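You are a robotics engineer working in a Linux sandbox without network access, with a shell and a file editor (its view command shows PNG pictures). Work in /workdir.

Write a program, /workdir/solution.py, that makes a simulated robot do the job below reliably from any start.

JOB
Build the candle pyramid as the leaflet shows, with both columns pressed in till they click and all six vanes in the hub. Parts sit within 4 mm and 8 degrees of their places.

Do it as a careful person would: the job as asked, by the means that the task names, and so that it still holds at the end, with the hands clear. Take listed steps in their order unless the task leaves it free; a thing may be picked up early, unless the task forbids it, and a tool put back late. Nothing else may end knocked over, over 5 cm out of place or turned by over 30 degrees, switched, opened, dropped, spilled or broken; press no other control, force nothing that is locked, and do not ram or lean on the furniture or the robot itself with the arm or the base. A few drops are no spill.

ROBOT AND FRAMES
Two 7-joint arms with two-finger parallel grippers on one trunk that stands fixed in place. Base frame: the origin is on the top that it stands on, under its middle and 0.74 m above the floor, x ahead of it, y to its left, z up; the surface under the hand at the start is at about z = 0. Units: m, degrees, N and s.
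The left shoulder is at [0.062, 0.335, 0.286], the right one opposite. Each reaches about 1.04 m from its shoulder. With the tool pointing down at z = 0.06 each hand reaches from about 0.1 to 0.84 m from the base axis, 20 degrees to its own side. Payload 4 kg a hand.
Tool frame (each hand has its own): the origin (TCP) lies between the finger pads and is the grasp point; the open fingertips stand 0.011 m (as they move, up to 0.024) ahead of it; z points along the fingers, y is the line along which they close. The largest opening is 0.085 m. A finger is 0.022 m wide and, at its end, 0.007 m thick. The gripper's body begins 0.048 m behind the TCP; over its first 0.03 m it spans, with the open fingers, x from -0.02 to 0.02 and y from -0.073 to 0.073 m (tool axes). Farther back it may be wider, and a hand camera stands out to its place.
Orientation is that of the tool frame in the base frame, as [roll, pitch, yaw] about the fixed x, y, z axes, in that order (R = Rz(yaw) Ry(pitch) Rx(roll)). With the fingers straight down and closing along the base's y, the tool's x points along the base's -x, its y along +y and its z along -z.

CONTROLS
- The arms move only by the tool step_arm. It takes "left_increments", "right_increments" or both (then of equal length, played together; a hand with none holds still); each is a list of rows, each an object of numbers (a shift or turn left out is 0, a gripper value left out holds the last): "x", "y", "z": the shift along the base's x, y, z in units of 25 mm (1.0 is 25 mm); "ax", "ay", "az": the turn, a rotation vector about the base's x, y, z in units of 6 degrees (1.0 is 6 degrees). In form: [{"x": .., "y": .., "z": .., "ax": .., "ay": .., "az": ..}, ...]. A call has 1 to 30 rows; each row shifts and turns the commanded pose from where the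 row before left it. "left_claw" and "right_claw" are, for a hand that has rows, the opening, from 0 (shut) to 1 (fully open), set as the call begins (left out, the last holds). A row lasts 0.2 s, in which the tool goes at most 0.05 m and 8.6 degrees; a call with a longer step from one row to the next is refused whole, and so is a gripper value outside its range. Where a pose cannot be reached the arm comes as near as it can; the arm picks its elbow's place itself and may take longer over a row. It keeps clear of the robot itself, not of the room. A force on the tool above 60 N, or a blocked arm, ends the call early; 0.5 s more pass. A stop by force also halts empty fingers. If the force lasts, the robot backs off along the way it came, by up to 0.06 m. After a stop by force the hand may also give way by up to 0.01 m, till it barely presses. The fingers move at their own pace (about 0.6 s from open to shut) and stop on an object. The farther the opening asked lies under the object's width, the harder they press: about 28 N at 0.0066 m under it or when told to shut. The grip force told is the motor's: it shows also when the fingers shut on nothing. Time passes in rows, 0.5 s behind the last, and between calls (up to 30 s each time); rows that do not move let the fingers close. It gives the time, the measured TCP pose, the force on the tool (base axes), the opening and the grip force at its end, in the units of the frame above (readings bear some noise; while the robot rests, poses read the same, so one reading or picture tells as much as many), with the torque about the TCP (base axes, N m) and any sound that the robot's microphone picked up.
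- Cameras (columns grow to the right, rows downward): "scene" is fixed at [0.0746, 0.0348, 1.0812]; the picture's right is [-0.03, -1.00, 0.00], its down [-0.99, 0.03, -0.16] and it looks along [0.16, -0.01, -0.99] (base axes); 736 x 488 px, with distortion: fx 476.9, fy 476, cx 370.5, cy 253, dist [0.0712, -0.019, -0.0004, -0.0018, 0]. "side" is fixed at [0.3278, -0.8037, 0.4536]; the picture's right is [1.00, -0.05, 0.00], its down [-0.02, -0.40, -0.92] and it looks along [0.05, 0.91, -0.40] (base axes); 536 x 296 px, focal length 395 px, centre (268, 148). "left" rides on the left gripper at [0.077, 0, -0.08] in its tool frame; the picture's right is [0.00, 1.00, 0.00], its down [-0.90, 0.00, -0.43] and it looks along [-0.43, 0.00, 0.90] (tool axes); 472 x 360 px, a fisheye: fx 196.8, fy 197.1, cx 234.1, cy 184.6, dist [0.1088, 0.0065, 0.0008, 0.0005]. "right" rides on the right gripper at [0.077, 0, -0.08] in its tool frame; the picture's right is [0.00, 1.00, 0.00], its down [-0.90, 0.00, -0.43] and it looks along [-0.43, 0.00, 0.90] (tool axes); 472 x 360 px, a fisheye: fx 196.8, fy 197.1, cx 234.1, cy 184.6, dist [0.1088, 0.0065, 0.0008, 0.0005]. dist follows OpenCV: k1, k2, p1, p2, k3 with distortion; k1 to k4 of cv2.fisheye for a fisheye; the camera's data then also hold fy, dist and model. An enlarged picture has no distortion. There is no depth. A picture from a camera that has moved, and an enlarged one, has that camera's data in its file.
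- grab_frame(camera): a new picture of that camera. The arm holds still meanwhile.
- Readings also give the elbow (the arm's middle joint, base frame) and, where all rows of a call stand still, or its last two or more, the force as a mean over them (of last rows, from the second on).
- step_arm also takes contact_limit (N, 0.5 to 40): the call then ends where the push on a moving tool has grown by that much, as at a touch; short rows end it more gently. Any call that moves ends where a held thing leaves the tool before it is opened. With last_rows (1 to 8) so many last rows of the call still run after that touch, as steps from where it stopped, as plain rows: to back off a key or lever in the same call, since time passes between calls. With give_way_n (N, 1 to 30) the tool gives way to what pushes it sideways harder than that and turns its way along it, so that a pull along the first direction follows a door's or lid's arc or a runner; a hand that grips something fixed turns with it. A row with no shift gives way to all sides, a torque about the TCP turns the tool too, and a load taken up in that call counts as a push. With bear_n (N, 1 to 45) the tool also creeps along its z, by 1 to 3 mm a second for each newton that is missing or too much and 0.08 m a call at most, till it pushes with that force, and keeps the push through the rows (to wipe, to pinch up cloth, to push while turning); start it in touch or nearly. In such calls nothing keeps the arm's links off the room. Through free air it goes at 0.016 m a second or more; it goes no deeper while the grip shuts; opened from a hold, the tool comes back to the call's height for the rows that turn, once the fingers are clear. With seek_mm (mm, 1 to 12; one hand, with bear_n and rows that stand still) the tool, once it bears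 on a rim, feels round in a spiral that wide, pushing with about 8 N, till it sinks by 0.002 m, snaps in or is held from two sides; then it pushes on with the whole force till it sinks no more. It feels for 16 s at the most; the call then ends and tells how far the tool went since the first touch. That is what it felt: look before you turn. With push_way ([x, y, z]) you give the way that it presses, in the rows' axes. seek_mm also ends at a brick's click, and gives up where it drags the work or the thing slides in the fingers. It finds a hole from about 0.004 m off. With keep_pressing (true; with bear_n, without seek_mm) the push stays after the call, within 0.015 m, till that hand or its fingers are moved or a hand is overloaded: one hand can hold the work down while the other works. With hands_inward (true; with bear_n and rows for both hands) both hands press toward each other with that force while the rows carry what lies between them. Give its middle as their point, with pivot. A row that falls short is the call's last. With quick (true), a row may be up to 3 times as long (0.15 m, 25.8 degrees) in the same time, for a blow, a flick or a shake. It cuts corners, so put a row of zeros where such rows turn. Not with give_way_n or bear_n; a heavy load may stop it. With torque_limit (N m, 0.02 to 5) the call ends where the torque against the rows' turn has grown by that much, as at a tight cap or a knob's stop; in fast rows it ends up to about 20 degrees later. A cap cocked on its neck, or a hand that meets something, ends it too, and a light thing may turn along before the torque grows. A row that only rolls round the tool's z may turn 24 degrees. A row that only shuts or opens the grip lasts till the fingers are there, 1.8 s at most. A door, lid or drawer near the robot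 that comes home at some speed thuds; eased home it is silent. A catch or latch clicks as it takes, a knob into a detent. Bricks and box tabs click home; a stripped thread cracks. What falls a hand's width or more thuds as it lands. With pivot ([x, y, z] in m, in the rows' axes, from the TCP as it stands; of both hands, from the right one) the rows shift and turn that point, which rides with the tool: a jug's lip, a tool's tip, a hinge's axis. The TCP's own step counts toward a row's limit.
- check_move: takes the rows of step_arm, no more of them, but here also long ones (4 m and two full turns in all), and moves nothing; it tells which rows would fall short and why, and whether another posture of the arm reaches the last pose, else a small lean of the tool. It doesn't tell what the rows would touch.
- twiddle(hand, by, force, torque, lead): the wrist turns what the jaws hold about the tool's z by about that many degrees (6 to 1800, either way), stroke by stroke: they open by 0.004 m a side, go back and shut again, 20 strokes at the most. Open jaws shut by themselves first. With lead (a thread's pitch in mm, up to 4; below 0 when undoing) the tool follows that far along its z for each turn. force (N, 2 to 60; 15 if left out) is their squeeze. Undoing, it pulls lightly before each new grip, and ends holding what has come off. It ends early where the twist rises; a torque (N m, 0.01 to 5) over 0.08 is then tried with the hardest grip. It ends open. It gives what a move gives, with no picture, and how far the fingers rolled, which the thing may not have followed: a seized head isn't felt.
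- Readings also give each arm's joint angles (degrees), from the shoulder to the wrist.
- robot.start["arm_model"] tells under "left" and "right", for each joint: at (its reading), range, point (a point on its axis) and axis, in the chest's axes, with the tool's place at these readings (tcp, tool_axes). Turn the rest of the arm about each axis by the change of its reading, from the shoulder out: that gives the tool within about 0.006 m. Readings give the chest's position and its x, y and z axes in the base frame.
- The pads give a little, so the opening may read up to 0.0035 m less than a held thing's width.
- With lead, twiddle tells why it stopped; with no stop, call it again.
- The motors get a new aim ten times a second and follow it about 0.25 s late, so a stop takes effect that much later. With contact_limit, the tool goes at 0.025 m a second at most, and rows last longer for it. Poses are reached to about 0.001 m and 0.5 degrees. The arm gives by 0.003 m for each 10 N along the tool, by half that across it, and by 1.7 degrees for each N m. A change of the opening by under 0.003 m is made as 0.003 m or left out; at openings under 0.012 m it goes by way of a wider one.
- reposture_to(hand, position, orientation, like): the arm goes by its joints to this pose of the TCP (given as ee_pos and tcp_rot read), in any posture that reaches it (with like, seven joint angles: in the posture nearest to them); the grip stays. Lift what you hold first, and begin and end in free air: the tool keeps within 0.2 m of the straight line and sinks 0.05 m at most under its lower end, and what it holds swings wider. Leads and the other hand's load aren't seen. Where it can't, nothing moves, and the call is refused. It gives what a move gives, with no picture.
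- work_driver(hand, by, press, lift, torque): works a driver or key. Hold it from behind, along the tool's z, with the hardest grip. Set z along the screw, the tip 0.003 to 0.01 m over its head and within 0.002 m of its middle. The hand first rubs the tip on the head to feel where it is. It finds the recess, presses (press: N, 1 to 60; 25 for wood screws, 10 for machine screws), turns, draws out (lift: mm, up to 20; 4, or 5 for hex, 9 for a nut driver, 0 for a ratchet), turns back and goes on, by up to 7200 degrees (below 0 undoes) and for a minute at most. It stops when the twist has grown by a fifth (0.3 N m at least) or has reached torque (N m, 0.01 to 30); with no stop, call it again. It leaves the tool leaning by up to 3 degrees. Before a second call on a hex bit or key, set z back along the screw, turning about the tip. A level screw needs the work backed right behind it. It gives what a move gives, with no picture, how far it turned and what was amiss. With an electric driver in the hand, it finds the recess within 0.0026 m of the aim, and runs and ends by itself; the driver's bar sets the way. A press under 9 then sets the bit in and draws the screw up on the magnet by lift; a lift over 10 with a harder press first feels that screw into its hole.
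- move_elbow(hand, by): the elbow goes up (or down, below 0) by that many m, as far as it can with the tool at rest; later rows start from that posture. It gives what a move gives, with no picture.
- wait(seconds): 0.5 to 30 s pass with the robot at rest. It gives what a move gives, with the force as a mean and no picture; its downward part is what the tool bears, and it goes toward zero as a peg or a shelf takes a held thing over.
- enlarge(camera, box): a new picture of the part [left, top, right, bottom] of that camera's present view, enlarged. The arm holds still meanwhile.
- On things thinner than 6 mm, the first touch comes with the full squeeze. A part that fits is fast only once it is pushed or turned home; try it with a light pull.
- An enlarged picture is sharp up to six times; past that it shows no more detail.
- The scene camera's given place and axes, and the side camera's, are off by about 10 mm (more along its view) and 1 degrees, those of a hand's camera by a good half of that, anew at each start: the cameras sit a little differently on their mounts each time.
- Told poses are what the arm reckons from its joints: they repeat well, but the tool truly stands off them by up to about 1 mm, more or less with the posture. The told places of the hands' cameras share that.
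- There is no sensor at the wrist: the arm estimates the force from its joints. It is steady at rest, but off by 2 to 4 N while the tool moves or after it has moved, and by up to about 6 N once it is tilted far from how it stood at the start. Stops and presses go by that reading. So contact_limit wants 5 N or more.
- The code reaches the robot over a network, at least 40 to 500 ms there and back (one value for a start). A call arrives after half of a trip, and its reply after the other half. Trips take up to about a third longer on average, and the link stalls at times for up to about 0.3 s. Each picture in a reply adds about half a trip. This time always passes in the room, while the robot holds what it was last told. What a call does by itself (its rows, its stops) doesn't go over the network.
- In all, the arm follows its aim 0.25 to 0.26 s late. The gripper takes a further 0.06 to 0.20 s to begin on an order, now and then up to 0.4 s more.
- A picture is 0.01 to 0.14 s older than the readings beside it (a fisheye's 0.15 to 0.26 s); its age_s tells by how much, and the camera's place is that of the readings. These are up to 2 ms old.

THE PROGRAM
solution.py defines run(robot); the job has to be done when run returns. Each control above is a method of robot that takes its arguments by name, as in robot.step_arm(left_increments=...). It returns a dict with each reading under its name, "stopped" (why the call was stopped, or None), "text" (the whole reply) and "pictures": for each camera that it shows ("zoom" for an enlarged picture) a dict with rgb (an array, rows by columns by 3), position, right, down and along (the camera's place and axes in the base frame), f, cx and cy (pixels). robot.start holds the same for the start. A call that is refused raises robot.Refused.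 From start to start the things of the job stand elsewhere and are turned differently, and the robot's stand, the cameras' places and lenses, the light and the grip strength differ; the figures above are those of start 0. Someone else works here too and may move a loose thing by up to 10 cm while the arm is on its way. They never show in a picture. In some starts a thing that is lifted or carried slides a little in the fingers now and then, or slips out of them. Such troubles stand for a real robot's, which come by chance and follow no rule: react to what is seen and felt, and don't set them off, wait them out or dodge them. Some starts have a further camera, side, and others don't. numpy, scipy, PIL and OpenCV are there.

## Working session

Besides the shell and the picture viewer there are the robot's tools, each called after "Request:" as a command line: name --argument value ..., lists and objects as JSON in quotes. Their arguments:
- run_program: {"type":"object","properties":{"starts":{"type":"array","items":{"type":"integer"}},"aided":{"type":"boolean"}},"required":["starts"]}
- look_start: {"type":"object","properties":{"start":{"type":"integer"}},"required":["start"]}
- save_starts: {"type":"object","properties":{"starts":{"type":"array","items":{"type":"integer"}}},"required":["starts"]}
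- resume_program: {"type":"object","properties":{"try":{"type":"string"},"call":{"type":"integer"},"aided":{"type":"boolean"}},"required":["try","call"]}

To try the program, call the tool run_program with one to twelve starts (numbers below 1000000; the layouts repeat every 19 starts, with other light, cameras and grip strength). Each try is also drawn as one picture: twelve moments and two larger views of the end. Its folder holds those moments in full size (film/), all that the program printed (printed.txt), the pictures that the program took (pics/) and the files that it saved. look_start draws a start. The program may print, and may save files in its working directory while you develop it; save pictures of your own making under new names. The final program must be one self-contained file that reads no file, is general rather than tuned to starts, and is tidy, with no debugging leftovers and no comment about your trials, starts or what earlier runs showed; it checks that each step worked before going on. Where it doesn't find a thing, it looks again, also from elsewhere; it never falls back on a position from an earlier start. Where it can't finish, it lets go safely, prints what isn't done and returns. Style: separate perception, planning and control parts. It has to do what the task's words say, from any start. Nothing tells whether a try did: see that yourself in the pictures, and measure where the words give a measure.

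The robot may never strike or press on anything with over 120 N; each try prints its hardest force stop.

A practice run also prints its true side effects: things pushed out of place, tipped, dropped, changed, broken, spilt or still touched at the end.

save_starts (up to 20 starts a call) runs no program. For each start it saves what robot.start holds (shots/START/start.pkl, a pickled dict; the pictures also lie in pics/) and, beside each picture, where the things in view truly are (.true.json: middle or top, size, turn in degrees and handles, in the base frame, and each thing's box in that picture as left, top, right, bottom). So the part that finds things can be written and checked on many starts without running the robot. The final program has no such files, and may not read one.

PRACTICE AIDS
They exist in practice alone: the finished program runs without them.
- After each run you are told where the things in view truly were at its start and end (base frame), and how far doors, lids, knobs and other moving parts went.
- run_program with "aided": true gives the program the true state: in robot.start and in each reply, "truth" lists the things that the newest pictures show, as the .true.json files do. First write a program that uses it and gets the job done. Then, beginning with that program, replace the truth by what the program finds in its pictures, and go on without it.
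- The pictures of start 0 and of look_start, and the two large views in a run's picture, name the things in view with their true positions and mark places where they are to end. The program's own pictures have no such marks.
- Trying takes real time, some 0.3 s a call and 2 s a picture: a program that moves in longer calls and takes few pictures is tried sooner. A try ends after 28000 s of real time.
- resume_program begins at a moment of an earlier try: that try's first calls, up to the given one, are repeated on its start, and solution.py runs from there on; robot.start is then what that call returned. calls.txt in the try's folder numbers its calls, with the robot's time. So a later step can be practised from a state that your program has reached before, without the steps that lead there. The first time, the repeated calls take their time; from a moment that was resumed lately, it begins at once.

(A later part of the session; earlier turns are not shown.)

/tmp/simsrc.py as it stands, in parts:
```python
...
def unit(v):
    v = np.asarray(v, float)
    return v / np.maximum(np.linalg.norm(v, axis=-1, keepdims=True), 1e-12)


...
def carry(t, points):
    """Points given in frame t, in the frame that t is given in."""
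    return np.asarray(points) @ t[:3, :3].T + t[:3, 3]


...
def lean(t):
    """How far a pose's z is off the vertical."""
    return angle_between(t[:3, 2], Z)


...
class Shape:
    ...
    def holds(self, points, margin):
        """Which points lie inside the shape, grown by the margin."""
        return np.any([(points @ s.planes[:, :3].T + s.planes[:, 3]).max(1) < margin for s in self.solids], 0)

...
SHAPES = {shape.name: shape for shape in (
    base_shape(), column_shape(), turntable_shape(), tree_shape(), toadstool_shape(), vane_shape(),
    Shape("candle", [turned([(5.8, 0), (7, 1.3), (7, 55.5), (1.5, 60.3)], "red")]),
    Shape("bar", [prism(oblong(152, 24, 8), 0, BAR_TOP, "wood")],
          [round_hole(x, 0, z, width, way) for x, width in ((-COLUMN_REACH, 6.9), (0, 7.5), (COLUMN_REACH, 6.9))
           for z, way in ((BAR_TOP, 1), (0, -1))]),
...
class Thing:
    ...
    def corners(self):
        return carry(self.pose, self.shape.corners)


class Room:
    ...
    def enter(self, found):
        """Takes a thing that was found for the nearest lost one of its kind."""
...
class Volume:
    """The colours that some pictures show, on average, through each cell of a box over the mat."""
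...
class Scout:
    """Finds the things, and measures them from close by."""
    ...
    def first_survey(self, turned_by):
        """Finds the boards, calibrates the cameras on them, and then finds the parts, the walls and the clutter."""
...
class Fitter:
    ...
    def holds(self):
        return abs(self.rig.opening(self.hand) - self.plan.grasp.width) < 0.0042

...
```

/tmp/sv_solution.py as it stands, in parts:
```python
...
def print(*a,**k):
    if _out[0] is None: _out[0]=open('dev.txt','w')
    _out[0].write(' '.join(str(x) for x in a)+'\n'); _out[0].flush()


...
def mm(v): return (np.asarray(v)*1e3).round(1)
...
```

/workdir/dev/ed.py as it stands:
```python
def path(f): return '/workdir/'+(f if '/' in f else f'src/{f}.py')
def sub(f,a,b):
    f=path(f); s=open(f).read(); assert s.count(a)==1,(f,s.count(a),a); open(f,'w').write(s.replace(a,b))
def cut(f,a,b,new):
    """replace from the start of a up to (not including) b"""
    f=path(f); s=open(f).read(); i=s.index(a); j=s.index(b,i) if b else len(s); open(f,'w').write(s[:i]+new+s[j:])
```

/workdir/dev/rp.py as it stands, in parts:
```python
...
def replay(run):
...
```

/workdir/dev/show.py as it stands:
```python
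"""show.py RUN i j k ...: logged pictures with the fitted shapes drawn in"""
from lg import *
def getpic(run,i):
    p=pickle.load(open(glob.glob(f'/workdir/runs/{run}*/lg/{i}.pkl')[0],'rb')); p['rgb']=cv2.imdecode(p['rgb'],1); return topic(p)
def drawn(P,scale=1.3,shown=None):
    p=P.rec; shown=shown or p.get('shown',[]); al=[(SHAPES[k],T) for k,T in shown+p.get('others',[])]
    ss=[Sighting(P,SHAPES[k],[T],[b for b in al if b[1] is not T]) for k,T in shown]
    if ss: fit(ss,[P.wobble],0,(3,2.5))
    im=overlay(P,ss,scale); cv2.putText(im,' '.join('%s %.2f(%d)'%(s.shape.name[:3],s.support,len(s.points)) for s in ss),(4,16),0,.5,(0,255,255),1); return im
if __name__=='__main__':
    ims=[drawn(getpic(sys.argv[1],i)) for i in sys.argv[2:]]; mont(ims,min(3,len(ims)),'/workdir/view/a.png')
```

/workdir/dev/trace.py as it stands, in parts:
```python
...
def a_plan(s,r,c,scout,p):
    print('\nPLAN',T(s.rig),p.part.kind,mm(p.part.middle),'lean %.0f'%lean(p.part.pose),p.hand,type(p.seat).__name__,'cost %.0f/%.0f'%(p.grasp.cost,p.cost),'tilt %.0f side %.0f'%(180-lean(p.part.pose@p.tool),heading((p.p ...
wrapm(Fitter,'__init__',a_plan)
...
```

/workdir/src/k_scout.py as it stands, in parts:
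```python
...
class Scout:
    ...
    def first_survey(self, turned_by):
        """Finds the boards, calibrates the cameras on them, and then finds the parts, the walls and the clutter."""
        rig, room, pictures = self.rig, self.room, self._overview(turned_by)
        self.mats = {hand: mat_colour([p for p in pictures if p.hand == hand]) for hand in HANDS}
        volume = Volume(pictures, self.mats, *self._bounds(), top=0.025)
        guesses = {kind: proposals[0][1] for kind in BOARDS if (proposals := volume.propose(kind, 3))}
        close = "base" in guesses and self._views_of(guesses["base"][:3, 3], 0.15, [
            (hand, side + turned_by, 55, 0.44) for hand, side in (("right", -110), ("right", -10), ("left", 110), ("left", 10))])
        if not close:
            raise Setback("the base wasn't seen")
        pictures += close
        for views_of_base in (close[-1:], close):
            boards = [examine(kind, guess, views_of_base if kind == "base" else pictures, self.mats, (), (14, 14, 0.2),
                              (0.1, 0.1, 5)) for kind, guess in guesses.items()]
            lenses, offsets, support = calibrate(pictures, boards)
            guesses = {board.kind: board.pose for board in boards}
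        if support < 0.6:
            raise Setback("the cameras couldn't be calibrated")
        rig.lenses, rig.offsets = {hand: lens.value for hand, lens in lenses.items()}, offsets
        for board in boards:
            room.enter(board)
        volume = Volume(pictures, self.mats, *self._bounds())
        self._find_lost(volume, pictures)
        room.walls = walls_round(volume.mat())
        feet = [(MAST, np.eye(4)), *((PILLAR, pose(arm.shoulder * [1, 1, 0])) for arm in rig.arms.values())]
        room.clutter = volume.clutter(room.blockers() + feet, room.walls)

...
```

View /workdir/view/a.png

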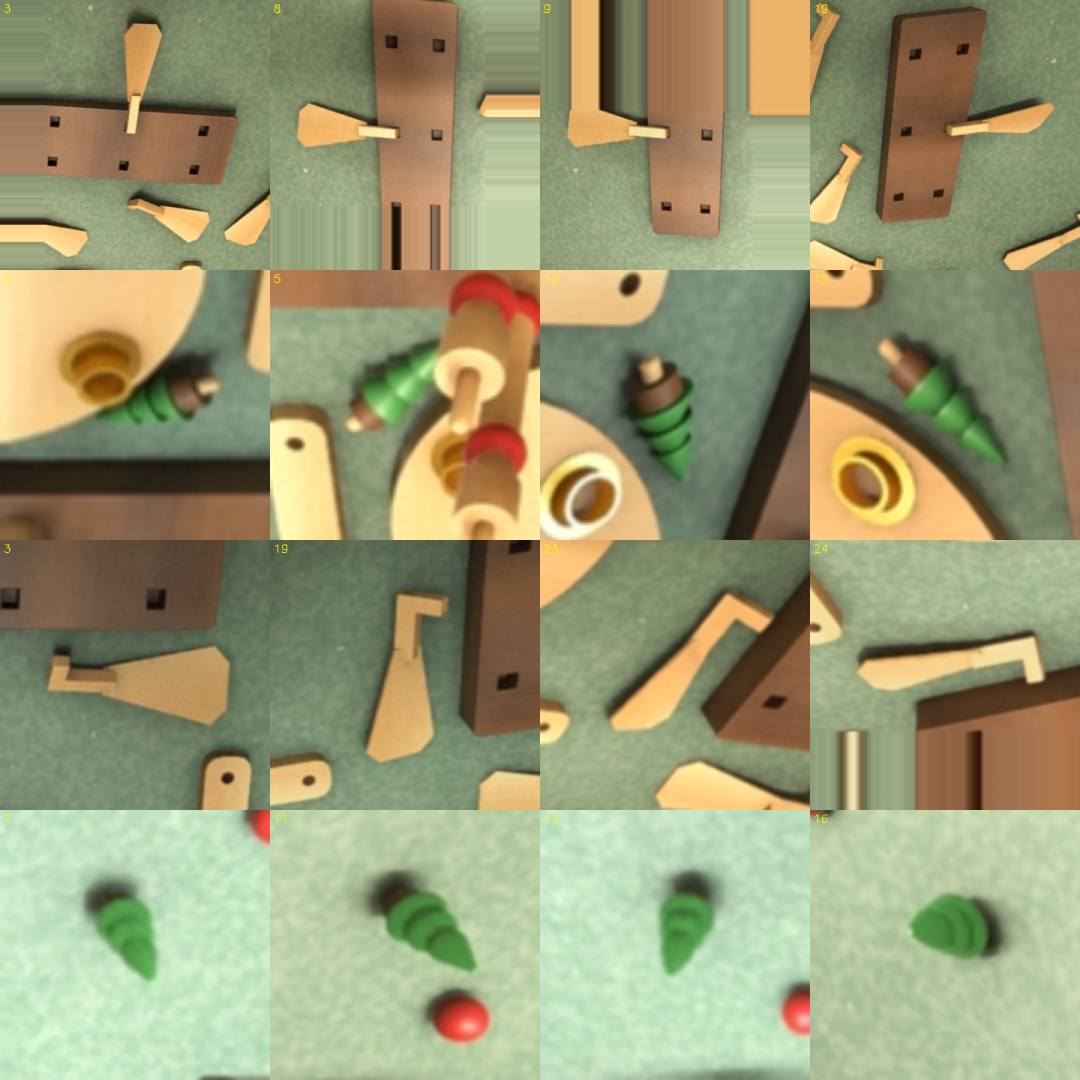

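```bash
cd /workdir/dev && python3 - <<'E'
from ed import *
sub('k_scout','''        for board in boards:
            room.enter(board)
''','''        for board in boards:
            if board.score > 0.5:
                room.enter(board)
''')
E
cat > d12.py <<'E'
from rp import *
import rp,lg
G=Scout.first_survey.__globals__
_ex=G['examine']; KIND=sys.argv[2]
def ex(kind,guess,*a,**k):
    r=_ex(kind,guess,*a,**k)
    if kind==KIND: print('  examine',(carry(guess,SHAPES[kind].middle)*1e3).round(),'lean %.0f'%lean(guess),'->',(r.middle*1e3).round(),'lean %.0f'%lean(r.pose),'%.2f'%r.score)
    return r
G['examine']=ex
_pr=Volume.propose
def pr(s,kind,most):
    r=_pr(s,kind,most)
    if kind==KIND: print('proposals',[('%.2f'%m,(carry(p,SHAPES[kind].middle)*1e3).round().tolist(),round(lean(p))) for m,p in r[:8]])
    return r
Volume.propose=pr
replay(sys.argv[1])
E
python3 d12.py 018_start30 rack & python3 d12.py 018_start34 tree > /tmp/o2; wait; cat /tmp/o2
```

```text
proposals [('0.57', [297.0, 295.0, 10.0], 0), ('0.56', [412.0, -425.0, 10.0], 0), ('0.49', [277.0, -175.0, 10.0], 0)]
  examine [297. 295.  10.] lean 0 -> [290. 293.  10.] lean 0 0.17
  examine [299. 295.  11.] lean 0 -> [299. 295.  11.] lean 0 0.93
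018_start30 24 4 base 91 -> 91.5 lens [np.float64(0.4), np.float64(0.46)] lost [] ba90 tr79 tr69 39 s
proposals [('0.64', [164.0, 12.0, 27.0], 0), ('0.63', [204.0, 122.0, 27.0], 0), ('0.34', [164.0, 7.0, 36.0], 0), ('0.33', [159.0, 12.0, 18.0], 99), ('0.32', [202.0, 119.0, 18.0], 99), ('0.31', [202.0, 119.0, 13.0], 72), ('0.31', [159.0, 7.0, 13.0], 72), ('0.29', [202.0, 119.0, 22.0], 72)]
  examine [164.  12.  27.] lean 0 -> [165.  12.  18.] lean 5 0.48
  examine [204. 122.  27.] lean 0 -> [204. 122.  26.] lean 0 0.69
  examine [204. 122.  27.] lean 0 -> [204. 122.  27.] lean 0 0.72
018_start34 24 4 base 90 -> 90.1 lens [np.float64(0.11), np.float64(0.08)] lost ['tree'] ba90 tr72 37 s
```

```bash
cd /workdir/dev && grep -h -A4 "^PLAN.* vane" ../runs/01[4-7]*/dev.txt | grep "^PLAN\|picked" | awk '/^PLAN/{match($0,/lean [0-9]+/); l=substr($0,RSTART,RLENGTH); match($0,/tilt [0-9]+/); t=substr($0,RSTART,RLENGTH)} /picked/{printf "%s %s %s; ", l,t,$NF}'; echo; cat > d13.py <<'E'
from sim import *
from scipy.spatial import ConvexHull
for kind in ('vane','tree','toadstool','turntable','column','bar','hub'):
    sh=SHAPES[kind]; rng=np.random.default_rng(0); lo,hi=sh.corners.min(0),sh.corners.max(0); p=rng.uniform(lo,hi,(400000,3)); com=p[sh.holds(p,0)].mean(0)
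    if kind!='vane': com[:2]=0
    res=collections.Counter()
    for i in range(60):
        n=unit(rng.normal(size=3)); h=lambda n:-((sh.corners-com)@n).min()
        for k in range(600):
            c=unit(n+rng.normal(size=(24,3))*(.02 if k<500 else .003)); hs=-((sh.corners-com)@c.T).min(0)
            if hs.min()<h(n): n=c[hs.argmin()]
        roll,pitch=np.degrees(np.arctan2(n[1],n[2])),-np.degrees(np.arcsin(n[0]))
        res[(round(roll/2)*2,round(pitch/2)*2) if kind in('vane','bar') else round(np.degrees(np.arccos(n[2]))/2)*2]+=1
    print(kind,mm(com),dict(res))
E
python3 d13.py
```

```text
lean 37 tilt 24 7.9; lean 37 tilt 30 7.9; lean 31 tilt 25 7.9; lean 30 tilt 28 7.9; lean 30 tilt 14 7.9; lean 38 tilt 16 8.1; lean 38 tilt 19 8.1; lean 38 tilt 17 8.1; lean 38 tilt 38 8.1; lean 31 tilt 13 8.1; lean 5 tilt 15 8.1; lean 32 tilt 25 8.1; lean 30 tilt 18 8.1; lean 5 tilt 5 8.1; lean 5 tilt 15 8.1; lean 5 tilt 5 8.1; lean 39 tilt 16 8.4; lean 38 tilt 36 7.9; lean 38 tilt 24 7.9; lean 37 tilt 16 8.4; lean 31 tilt 29 7.9; lean 40 tilt 11 8.0; lean 39 tilt 38 8.0; lean 39 tilt 6 8.0; lean 30 tilt 0 8.0; lean 5 tilt 5 8.0; lean 39 tilt 25 7.9; lean 39 tilt 10 7.9; lean 32 tilt 32 7.9; 
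vane [33.7  0.2  3.5] {(150, 6): 16, (-88, -10): 11, (-30, 10): 20, (154, 4): 4, (-86, -90): 1, (164, 0): 7, (32, -90): 1}
tree [ 0.   0.  23.3] {102: 59, 0: 1}
toadstool [ 0.   0.  21.2] {80: 58, 0: 1, 158: 1}
turntable [ 0.   0.  38.3] {102: 37, 30: 23}
column [ 0.   0.  63.8] {90: 60}
bar [0. 0. 5.] {(0, 0): 27, (-90, 0): 9, (90, 0): 7, (180, 0): 6, (-180, 0): 10, (12, -90): 1}
hub [ 0.   0.  10.9] {90: 20, 0: 26, 180: 14}
```

```bash
cd /workdir && wc -l src/*.py && cat src/a_geometry.py src/b_shapes_core.py src/c_kit.py
```

```text
   141 src/a_geometry.py
   154 src/b_shapes_core.py
   145 src/c_kit.py
   233 src/d_fit.py
   134 src/e_room.py
   359 src/f_find.py
   288 src/g_motion.py
   423 src/h_grasp.py
   148 src/i_control.py
    99 src/j_mover.py
   177 src/k_scout.py
   252 src/l_fitter.py
   181 src/m_job.py
  2734 total
"""Builds the candle pyramid of the leaflet with a two-armed robot.

The file has these parts, in this order: geometry, the shapes of the kit, perception, planning, control, the job.
Lengths are in metres and angles in degrees, unless a name or a docstring says otherwise.
"""
import collections
import contextlib
import functools
import heapq
import itertools
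import math
import re
from dataclasses import dataclass, replace

import cv2
import numpy as np
from scipy import ndimage
from scipy.spatial import ConvexHull, cKDTree
from scipy.spatial.transform import Rotation

# ======================================================================================================================
# Geometry
# ======================================================================================================================

MM = 0.001
X, Y, Z = np.eye(3)
HANDS = ("left", "right")


def unit(v):
    v = np.asarray(v, float)
    return v / np.maximum(np.linalg.norm(v, axis=-1, keepdims=True), 1e-12)


def norm(v):
    return np.linalg.norm(v, axis=-1)


def wrap(angle, period=360.0):
    return (angle + period / 2) % period - period / 2


def heading(v):
    return math.degrees(math.atan2(v[1], v[0]))


def angle_between(a, b):
    return math.degrees(math.acos(np.clip(unit(a) @ unit(b), -1, 1)))


def turn(axis, angle):
    """The rotation matrix about an axis."""
    x, y, z = unit(axis)
    c, s = math.cos(math.radians(angle)), math.sin(math.radians(angle))
    k = np.array([[0, -z, y], [z, 0, -x], [-y, x, 0]])
    return np.eye(3) + s * k + (1 - c) * k @ k


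def turn_onto(a, b):
    """The least rotation that takes direction a to direction b."""
    axis = np.cross(a, b)
    if norm(axis) < 1e-9:
        axis = np.cross(a, X if abs(unit(a)[0]) < 0.9 else Y)
    return turn(axis, angle_between(a, b))


def rotation_vector(rot):
    return Rotation.from_matrix(rot).as_rotvec(degrees=True)


def pose(place=(0, 0, 0), rot=None):
    out = np.eye(4)
    out[:3, 3] = place
    if rot is not None:
        out[:3, :3] = rot
    return out


def spin(angle):
    """The pose that turns about z."""
    return pose(rot=turn(Z, angle))


def inverse(t):
    return pose(-t[:3, :3].T @ t[:3, 3], t[:3, :3].T)


def carry(t, points):
    """Points given in frame t, in the frame that t is given in."""
    return np.asarray(points) @ t[:3, :3].T + t[:3, 3]


def shifted(t, by):
    return pose(t[:3, 3] + by, t[:3, :3])


def nudged(t, step):
    """A pose moved by (shift in metres, rotation vector in radians) in its own axes."""
    return t @ pose(step[:3], Rotation.from_rotvec(step[3:]).as_matrix())


def difference(a, b):
    """The step with which nudged takes pose a to pose b."""
    d = inverse(a) @ b
    return np.concatenate([d[:3, 3], Rotation.from_matrix(d[:3, :3]).as_rotvec()])


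def between(a, b, share):
    rot = Rotation.from_rotvec(share * Rotation.from_matrix(b[:3, :3] @ a[:3, :3].T).as_rotvec()).as_matrix()
    return pose(a[:3, 3] + share * (b[:3, 3] - a[:3, 3]), rot @ a[:3, :3])


def lean(t):
    """How far a pose's z is off the vertical."""
    return angle_between(t[:3, 2], Z)


def ring(radius, count, phase=0.0, z=0.0):
    a = np.radians(phase + 360.0 * np.arange(count) / count)
    return np.stack([radius * np.cos(a), radius * np.sin(a), np.full(count, z)], 1)


def thinned(points, spacing):
    """The first of the points in each cube of a grid."""
    return points[np.sort(np.unique(np.floor(points / spacing).astype(int), axis=0, return_index=True)[1])]


def raised(t, height):
    """A pose lifted to a height, if it is lower."""
    return shifted(t, max(0.0, height - t[2, 3]) * Z)


def line(a, b, step=0.015, twist=5.0):
    """Poses along the straight way from a to b, without a."""
    d = difference(a, b)
    count = max(1, math.ceil(norm(d[:3]) / step), math.ceil(math.degrees(norm(d[3:])) / twist))
    return [between(a, b, (k + 1) / count) for k in range(count)]


def other_hand(hand):
    return HANDS[1 - HANDS.index(hand)]


# ======================================================================================================================
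# Shapes: things are unions of convex solids, with holes marked on their faces
# ======================================================================================================================

OUTLINE, CREASE, RIM = 0, 1, 2


def near_rays(eye, points, centre, radius):
    """Which of the rays from an eye to some points meet a ball."""
    rays = points - eye
    share = np.clip(rays @ (centre - eye) / (rays * rays).sum(1), 0, 1)
    return np.flatnonzero(norm(eye + share[:, None] * rays - centre) < radius)


class Solid:
    """The convex hull of some points."""

    def __init__(self, points, colour):
        self.colour = colour
        self.hull = ConvexHull(points)
        self.corners = self.hull.points[self.hull.vertices]
        self.planes = self.hull.equations[np.unique(self.hull.equations.round(5), axis=0, return_index=True)[1]]
        self.middle = (self.corners.min(0) + self.corners.max(0)) / 2
        self.radius = norm(self.corners - self.middle).max()

    def edges(self):
        """Both ends of each edge, and the normals of the faces that meet there."""
        hull = self.hull
        face, corner = np.nonzero(hull.neighbors > np.arange(len(hull.neighbors))[:, None])
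        one, other = hull.equations[face, :3], hull.equations[hull.neighbors[face, corner], :3]
        ends = [hull.points[hull.simplices[face, (corner + k) % 3]] for k in (1, 2)]
        real = (one * other).sum(1) < 0.9999
        return ends[0][real], ends[1][real], one[real], other[real]

    def hides(self, eye, points, margin):
        """Which points lie behind this solid, grown by the margin."""
        near = near_rays(eye, points, self.middle, self.radius + abs(margin))
        hidden = np.zeros(len(points), bool)
        if len(near):
            start = self.planes[:, :3] @ eye + self.planes[:, 3] - margin
            rate = (points[near] - eye) @ self.planes[:, :3].T
            cross = -start / np.where(np.abs(rate) < 1e-12, 1e-12, rate)
            enter = np.where(rate < 0, cross, 0).max(1)
            hidden[near] = enter < np.where(rate >= 0, cross, 1).min(1)
        return hidden


def turned(profile, colour, at=(0, 0), sides=36):
    """A solid turned about z from a convex profile of (radius, height) in millimetres."""
    points = np.vstack([ring(r, sides, z=z) for r, z in profile])
    return Solid((points + [at[0], at[1], 0]) * MM, colour)


def rounded(radius, middle, low, high, count=9, stretch=1.0):
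    """The profile of a ball between two latitudes."""
    return [(radius * math.cos(a), middle + stretch * radius * math.sin(a))
            for a in np.radians(np.linspace(low, high, count))]


def prism(outline, low, high, colour, frame=np.eye(4)):
    """A solid from a convex outline in x and y and two heights, in millimetres."""
    points = [(x, y, z) for x, y in outline for z in (low, high)]
    return Solid(carry(frame, np.array(points) * MM), colour)


def oblong(length, width, corner=0.0):
    """The outline of a rectangle with round corners."""
    return [(math.copysign(length / 2 - corner, x) + corner * x, math.copysign(width / 2 - corner, y) + corner * y)
            for x, y, _ in ring(1, 24, 7.5)]


def block(xs, ys, zs, colour="dark"):
    return prism(list(itertools.product(xs, ys)), *zs, colour)


def round_hole(x, y, z, width, way=1):
    """A hole's rim in millimetres, and whether it opens along z or against it."""
    return (ring(width / 2, 24, z=z) + [x, y, 0]) * MM, way


def square_hole(x, y, z, width, yaw=0.0):
    return (ring(width / math.sqrt(2), 4, 45 + yaw, z) + [x, y, 0]) * MM, 1


class Shape:
    """A rigid thing, with points along all edges that a camera may see."""

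    def __init__(self, name, solids, holes=(), spacing=0.7 * MM):
        self.name, self.solids, self.holes = name, solids, holes
        self.corners = np.vstack([solid.corners for solid in solids])
        self.middle = (self.corners.min(0) + self.corners.max(0)) / 2
        self.radius = norm(self.corners - self.middle).max()
        lines = []
        for index, solid in enumerate(solids):
            a, b, one, other = solid.edges()
            lines.append((a, b, one, other, one + other, np.full(len(a), index)))
        for rim, way in holes:
            face, following = np.tile(way * Z, (len(rim), 1)), np.roll(rim, 1, 0)
            lines.append((rim, following, face, face, (rim + following) / 2 - rim.mean(0), np.full(len(rim), -1)))
        a, b, one, other, outward, owner = (np.concatenate(column) for column in zip(*lines))
        counts = np.ceil(norm(b - a) / spacing).astype(int)
        line = np.repeat(np.arange(len(a)), counts)
        share = (np.arange(len(line)) - np.repeat(np.cumsum(counts) - counts, counts) + 0.5) / counts[line]
        self.points = a[line] + share[:, None] * (b - a)[line]
        self.tangents, self.outward, self.owner = unit(b - a)[line], unit(outward)[line], owner[line]
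        self.faces = one[line], other[line]
        self.sharp = ((one * other).sum(1) < math.cos(math.radians(50)))[line]

    def candidates(self, eye):
        """The edge points that face an eye, and their kinds."""
        rays = eye - self.points
        one, other = ((face * rays).sum(1) > 0 for face in self.faces)
        kinds = np.where(self.owner < 0, RIM, np.where(one != other, OUTLINE, CREASE))
        index = np.flatnonzero((one != other) | (one & other & (self.sharp | (self.owner < 0))))
        return index, kinds[index]

    def hides(self, eye, points, margin):
        hidden = np.zeros(len(points), bool)
        if len(near_rays(eye, points, self.middle, self.radius + abs(margin))):
            for solid in self.solids:
                hidden |= solid.hides(eye, points, margin)
        return hidden

    def holds(self, points, margin):
        """Which points lie inside the shape, grown by the margin."""
        return np.any([(points @ s.planes[:, :3].T + s.planes[:, 3]).max(1) < margin for s in self.solids], 0)

    def visible(self, where, eye, blockers, centre, radius):
        """The share of the edges near a centre that face an eye and are in its plain view."""
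        back = inverse(where)
        points = self.points[self.candidates(carry(back, eye))[0]]
        points = points[norm(points - carry(back, centre)) < radius]
        points = points[::max(1, len(points) // 80)]
        points = carry(where, points[~self.hides(carry(back, eye), points, -0.04 * MM)])
        hidden = np.zeros(len(points), bool)
        for other, place in blockers:
            if len(near_rays(eye, centre[None], carry(place, other.middle), other.radius + radius)):
                back = inverse(place)
                hidden |= other.hides(carry(back, eye), carry(back, points), 0.7 * MM)
        return (~hidden).sum() / max(len(points), 1)

    def skin(self):
        """Points all over the surface, a few millimetres apart."""
        spacing, chance = max(2 * MM, self.radius / 40), np.random.default_rng(0)
        found = [self.corners, self.points]
        for solid in self.solids:
            triangles = solid.hull.points[solid.hull.simplices]
            areas = norm(np.cross(triangles[:, 1] - triangles[:, 0], triangles[:, 2] - triangles[:, 0])) / 2
            drawn = chance.choice(len(areas), int(3 * areas.sum() / spacing ** 2), p=areas / areas.sum())
            found.append(np.einsum("nk,nkd->nd", chance.dirichlet([1, 1, 1], len(drawn)), triangles[drawn]))
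        return thinned(np.vstack(found), spacing)


# ======================================================================================================================
# Shapes of the kit and of the gripper, in millimetres. A part's z is its axis in the pyramid.
# ======================================================================================================================

BASE_TOP, COLUMN_REACH, CUPS = 16.0, 64.0, list(itertools.product((45.0, -45.0), (53.6, -53.6)))
COLUMN_HEAD, COLUMN_TOP, COLUMN_PEG = 126.5, 146.5, 10.0
DISC_TOP, DISC_REACH, SHAFT_TOP, FIGURE_PEG = 29.0, 25.0, 190.0, 7.0
BAR_TOP, HUB_TOP, HUB_REACH, VANE_PEG = 10.0, 21.8, 18.0, 12.3
BEARING_TOP, BEARING_DEPTH, CUP_TOP, CUP_DEPTH, KNOB_DEPTH, HUB_DEPTH = 22.0, 18.0, 29.0, 13.0, 10.0, 16.0


def pin(width, low, high, colour, chamfer=0.7):
    r = width / 2
    return turned([(r - chamfer, low), (r, low + chamfer), (r, high - chamfer), (r - chamfer, high)], colour, sides=24)


def base_shape():
    solids = [turned([(89.8, 0), (89.8, BASE_TOP)], "wood", sides=72), turned([(10, BASE_TOP), (10, BEARING_TOP)], "brass")]
    holes = [round_hole(0, 0, BEARING_TOP, 9.2)] + [round_hole(side * COLUMN_REACH, 0, BASE_TOP, 8.6) for side in (1, -1)]
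    for at in CUPS:
        solids += [turned([(15, BASE_TOP), (15, 18)], "brass", at), turned([(10, 18), (10, CUP_TOP)], "brass", at)]
        holes.append(round_hole(*at, CUP_TOP, 15.6))
    return Shape("base", solids, holes)


def column_shape():
    beads = [turned(rounded(9.2, z, -45, 45, 7, 0.95), "red") for z in (31.0, 96.0)]
    return Shape("column", [pin(8, -COLUMN_PEG, 1, "wood"), turned([(9, 0), (9, 15), (6.4, 21)], "wood"),
                            turned([(6.4, 20), (6.4, 107)], "wood"), *beads,
                            turned([(6.4, 105), (9, 111), (9, COLUMN_HEAD)], "wood"),
                            pin(6, COLUMN_HEAD - 1, COLUMN_TOP, "wood", 1.0)])


def turntable_shape():
    solids = [pin(6, 0, SHAFT_TOP, "steel"), turned([(38, 21), (38, DISC_TOP)], "white", sides=48),
              turned([(3.5, 86), (7, 90), (7, 109.5), (3.5, 113.5)], "wood")]
    return Shape("turntable", solids, [round_hole(x, y, DISC_TOP, 6.6) for x, y, _ in ring(DISC_REACH, 3)])


def tree_shape():
    tiers = [[(10.6, 16.2), (10.6, 18.1), (5.3, 26.4)], [(8.5, 26.4), (8.5, 28.3), (4.3, 36.5)],
             [(6.4, 36.5), (6.4, 38.5), (1.1, 53.3)]]
    return Shape("tree", [pin(6, 0, 8, "wood"), turned([(7.4, FIGURE_PEG), (7.4, 16.2)], "bark"),
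                          *(turned(tier, "green") for tier in tiers)])


def toadstool_shape():
    return Shape("toadstool", [pin(6, 0, 8, "wood"), turned([(7.4, FIGURE_PEG), (5.8, 27)], "white"),
                               turned([(10.6, 27)] + rounded(10.6, 27.4, 0, 80, 7, 0.73), "red")])


def vane_shape():
    blade = [(x, side * width) for x, width in ((23.9, 6.95), (80.6, 20.1), (88.7, 12.1)) for side in (1, -1)]
    return Shape("vane", [block((-4.05, 30.5), (-3.97, 3.97), (0, 9.4), "wood"),
                          block((-3.9, 3.9), (-3.75, 3.75), (-VANE_PEG, 0), "wood"),
                          prism(blade, -1.6, 0, "wood", pose([0, 0, 5.5 * MM], turn(X, 30)))])


SHAPES = {shape.name: shape for shape in (
    base_shape(), column_shape(), turntable_shape(), tree_shape(), toadstool_shape(), vane_shape(),
    Shape("candle", [turned([(5.8, 0), (7, 1.3), (7, 55.5), (1.5, 60.3)], "red")]),
    Shape("bar", [prism(oblong(152, 24, 8), 0, BAR_TOP, "wood")],
          [round_hole(x, 0, z, width, way) for x, width in ((-COLUMN_REACH, 6.9), (0, 7.5), (COLUMN_REACH, 6.9))
           for z, way in ((BAR_TOP, 1), (0, -1))]),
    Shape("knob", [turned(rounded(9.4, 7.6, -54, 85, 13), "red")], [round_hole(0, 0, 0, 7.5, -1)]),
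    Shape("hub", [turned([(27.35, 0), (27.9, 0.55), (27.9, HUB_TOP - 0.55), (27.35, HUB_TOP)], "red", sides=48)],
          [square_hole(x, y, HUB_TOP, 8.8, 60 * k) for k, (x, y, _) in enumerate(ring(HUB_REACH, 6))]
          + [round_hole(0, 0, 0, 7.5, -1)]),
    Shape("holder", [prism(oblong(190, 215, 4), 0, 18, "brown")]),
    Shape("rack", [prism(oblong(200, 70, 4), 0, 21, "brown")],
          [square_hole(x, y, 21, 9.5) for x in (-70, 0, 70) for y in (-20, 20)]))}

KIT = {"base": 1, "holder": 1, "rack": 1, "turntable": 1, "hub": 1, "bar": 1, "column": 2, "vane": 6, "candle": 4,
       "tree": 2, "toadstool": 1, "knob": 2}
HOLE_PERIODS = {"base": 180, "turntable": 120, "hub": 60}
OUTLINE_PERIODS = {"holder": 180, "rack": 180, "bar": 180, "vane": 360}
RESTS = {"base": [(0, 0)], "holder": [(0, 0)], "rack": [(0, 0)], "turntable": [(0, 0), (0, 31), (0, 103)],
         "hub": [(0, 0), (0, 180), (0, 90)], "bar": [(0, 0), (90, 0)], "column": [(0, 0), (0, 90)],
         "vane": [(-34, 9), (0, 0), (89, 0), (-89, 0), (150, 0)], "candle": [(0, 0), (0, 90)],
         "tree": [(0, 0), (0, 99), (0, 72)], "toadstool": [(0, 0), (0, 81), (0, 180)], "knob": [(0, 0), (0, 180)]}


def resting(kind, roll, pitch, level=0.0):
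    """The pose of a part that rests at some level, with its middle over the origin."""
    rot, shape = turn(Y, pitch) @ turn(X, roll), SHAPES[kind]
    return pose([*-(rot @ shape.middle)[:2], level - (shape.corners @ rot[2]).min()], rot)


BALL = Shape("ball", [turned(rounded(65, 0, -75, 75, 5), "white", sides=10)], spacing=0.05)
PILLAR = Shape("pillar", [turned([(53, 0), (53, 290)], "white", sides=12)], spacing=0.05)
MAST = Shape("mast", [turned([(50, 0), (50, 54), (36, 89)], "dark", sides=16), block((-110, 73), (-26, 26), (89, 107)),
                      Solid(np.vstack([ring(17, 8) + [x, 0, z] for x, z in ((-3, 107), (-125, 600))]) * MM, "dark")],
             spacing=0.004)
WIDEST = 0.085
MOUNT = pose([0.077, 0, -0.08], turn(Y, -25.5) @ turn(Z, 90))
FISHEYE = {"focal": np.array([196.8, 197.1]), "centre": np.array([234.1, 184.6]), "size": np.array([472, 360])}


def fisheye_pixels(seen):
    """Where points of a hand camera's frame lie in its plain picture."""
    angle = np.arctan2(norm(seen[..., :2]), seen[..., 2])[..., None]
    return FISHEYE["centre"] + FISHEYE["focal"] * unit(seen[..., :2]) * (angle + 0.1088 * angle ** 3 + 0.0065 * angle ** 5)


def fingertip(opening):
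    """How far the fingertips stand ahead of the TCP."""
    return math.sqrt(0.057 ** 2 - (opening / 2 - 0.0056) ** 2) - 0.0326


def gripper_blocks(opening):
    """The hand as rows of (x from, x to, y from, y to, z from, z to, rounding), mirrored in y; the camera is last."""
    half, tip = opening / 2 / MM, fingertip(opening) / MM
    return np.array([(-8, 8, half, half + 7, tip - 38, tip, 0),
                     (-11, 11, half, half + 7, tip - 38, tip - 3.2, 0),
                     (-7, 7, half, half + 13.5, tip - 38, tip - 6, 0),
                     (-20, 20, half, half + 33, tip - 55, tip - 37, 0),
                     (-20, 20, min(half, 10), 62 + 0.3 * half, -100, tip - 53, 0),
                     (-22, 22, 0, 45, -100, -48, 0),
                     (0, 0, 0, 0, -132, -90, 40),
                     (0, 0, 0, 0, -260, -132, 47),
                     (-55, -30, 0, 18, -123, -83, 0),
                     (30, 81, 0, 46, -173, -131, 0),
                     (30, 99, 0, 22, -125, -80, 0)]) * MM


@functools.lru_cache(maxsize=None)
def _gripper_shape(millimetres, with_camera):
    solids = []
    for x0, x1, y0, y1, z0, z1, rounding in gripper_blocks(millimetres * MM)[:None if with_camera else -1] / MM:
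        if rounding:
            solids.append(turned([(rounding, z0), (rounding, z1)], "dark", sides=12))
        else:
            solids += [block((x0, x1), (side * y0, side * y1), (z0, z1)) for side in (1, -1)]
    return Shape("gripper", solids, spacing=5 * MM)


def gripper_shape(opening, with_camera=True):
    return _gripper_shape(round(opening / MM), with_camera)


def hand_turn(side, tilt=0.0):
    """The tool pointing down with its camera toward a heading; a tilt leans the hand over to the camera's side."""
    return turn(Z, side) @ turn(Y, tilt) @ np.diag([1.0, -1.0, -1.0])
```

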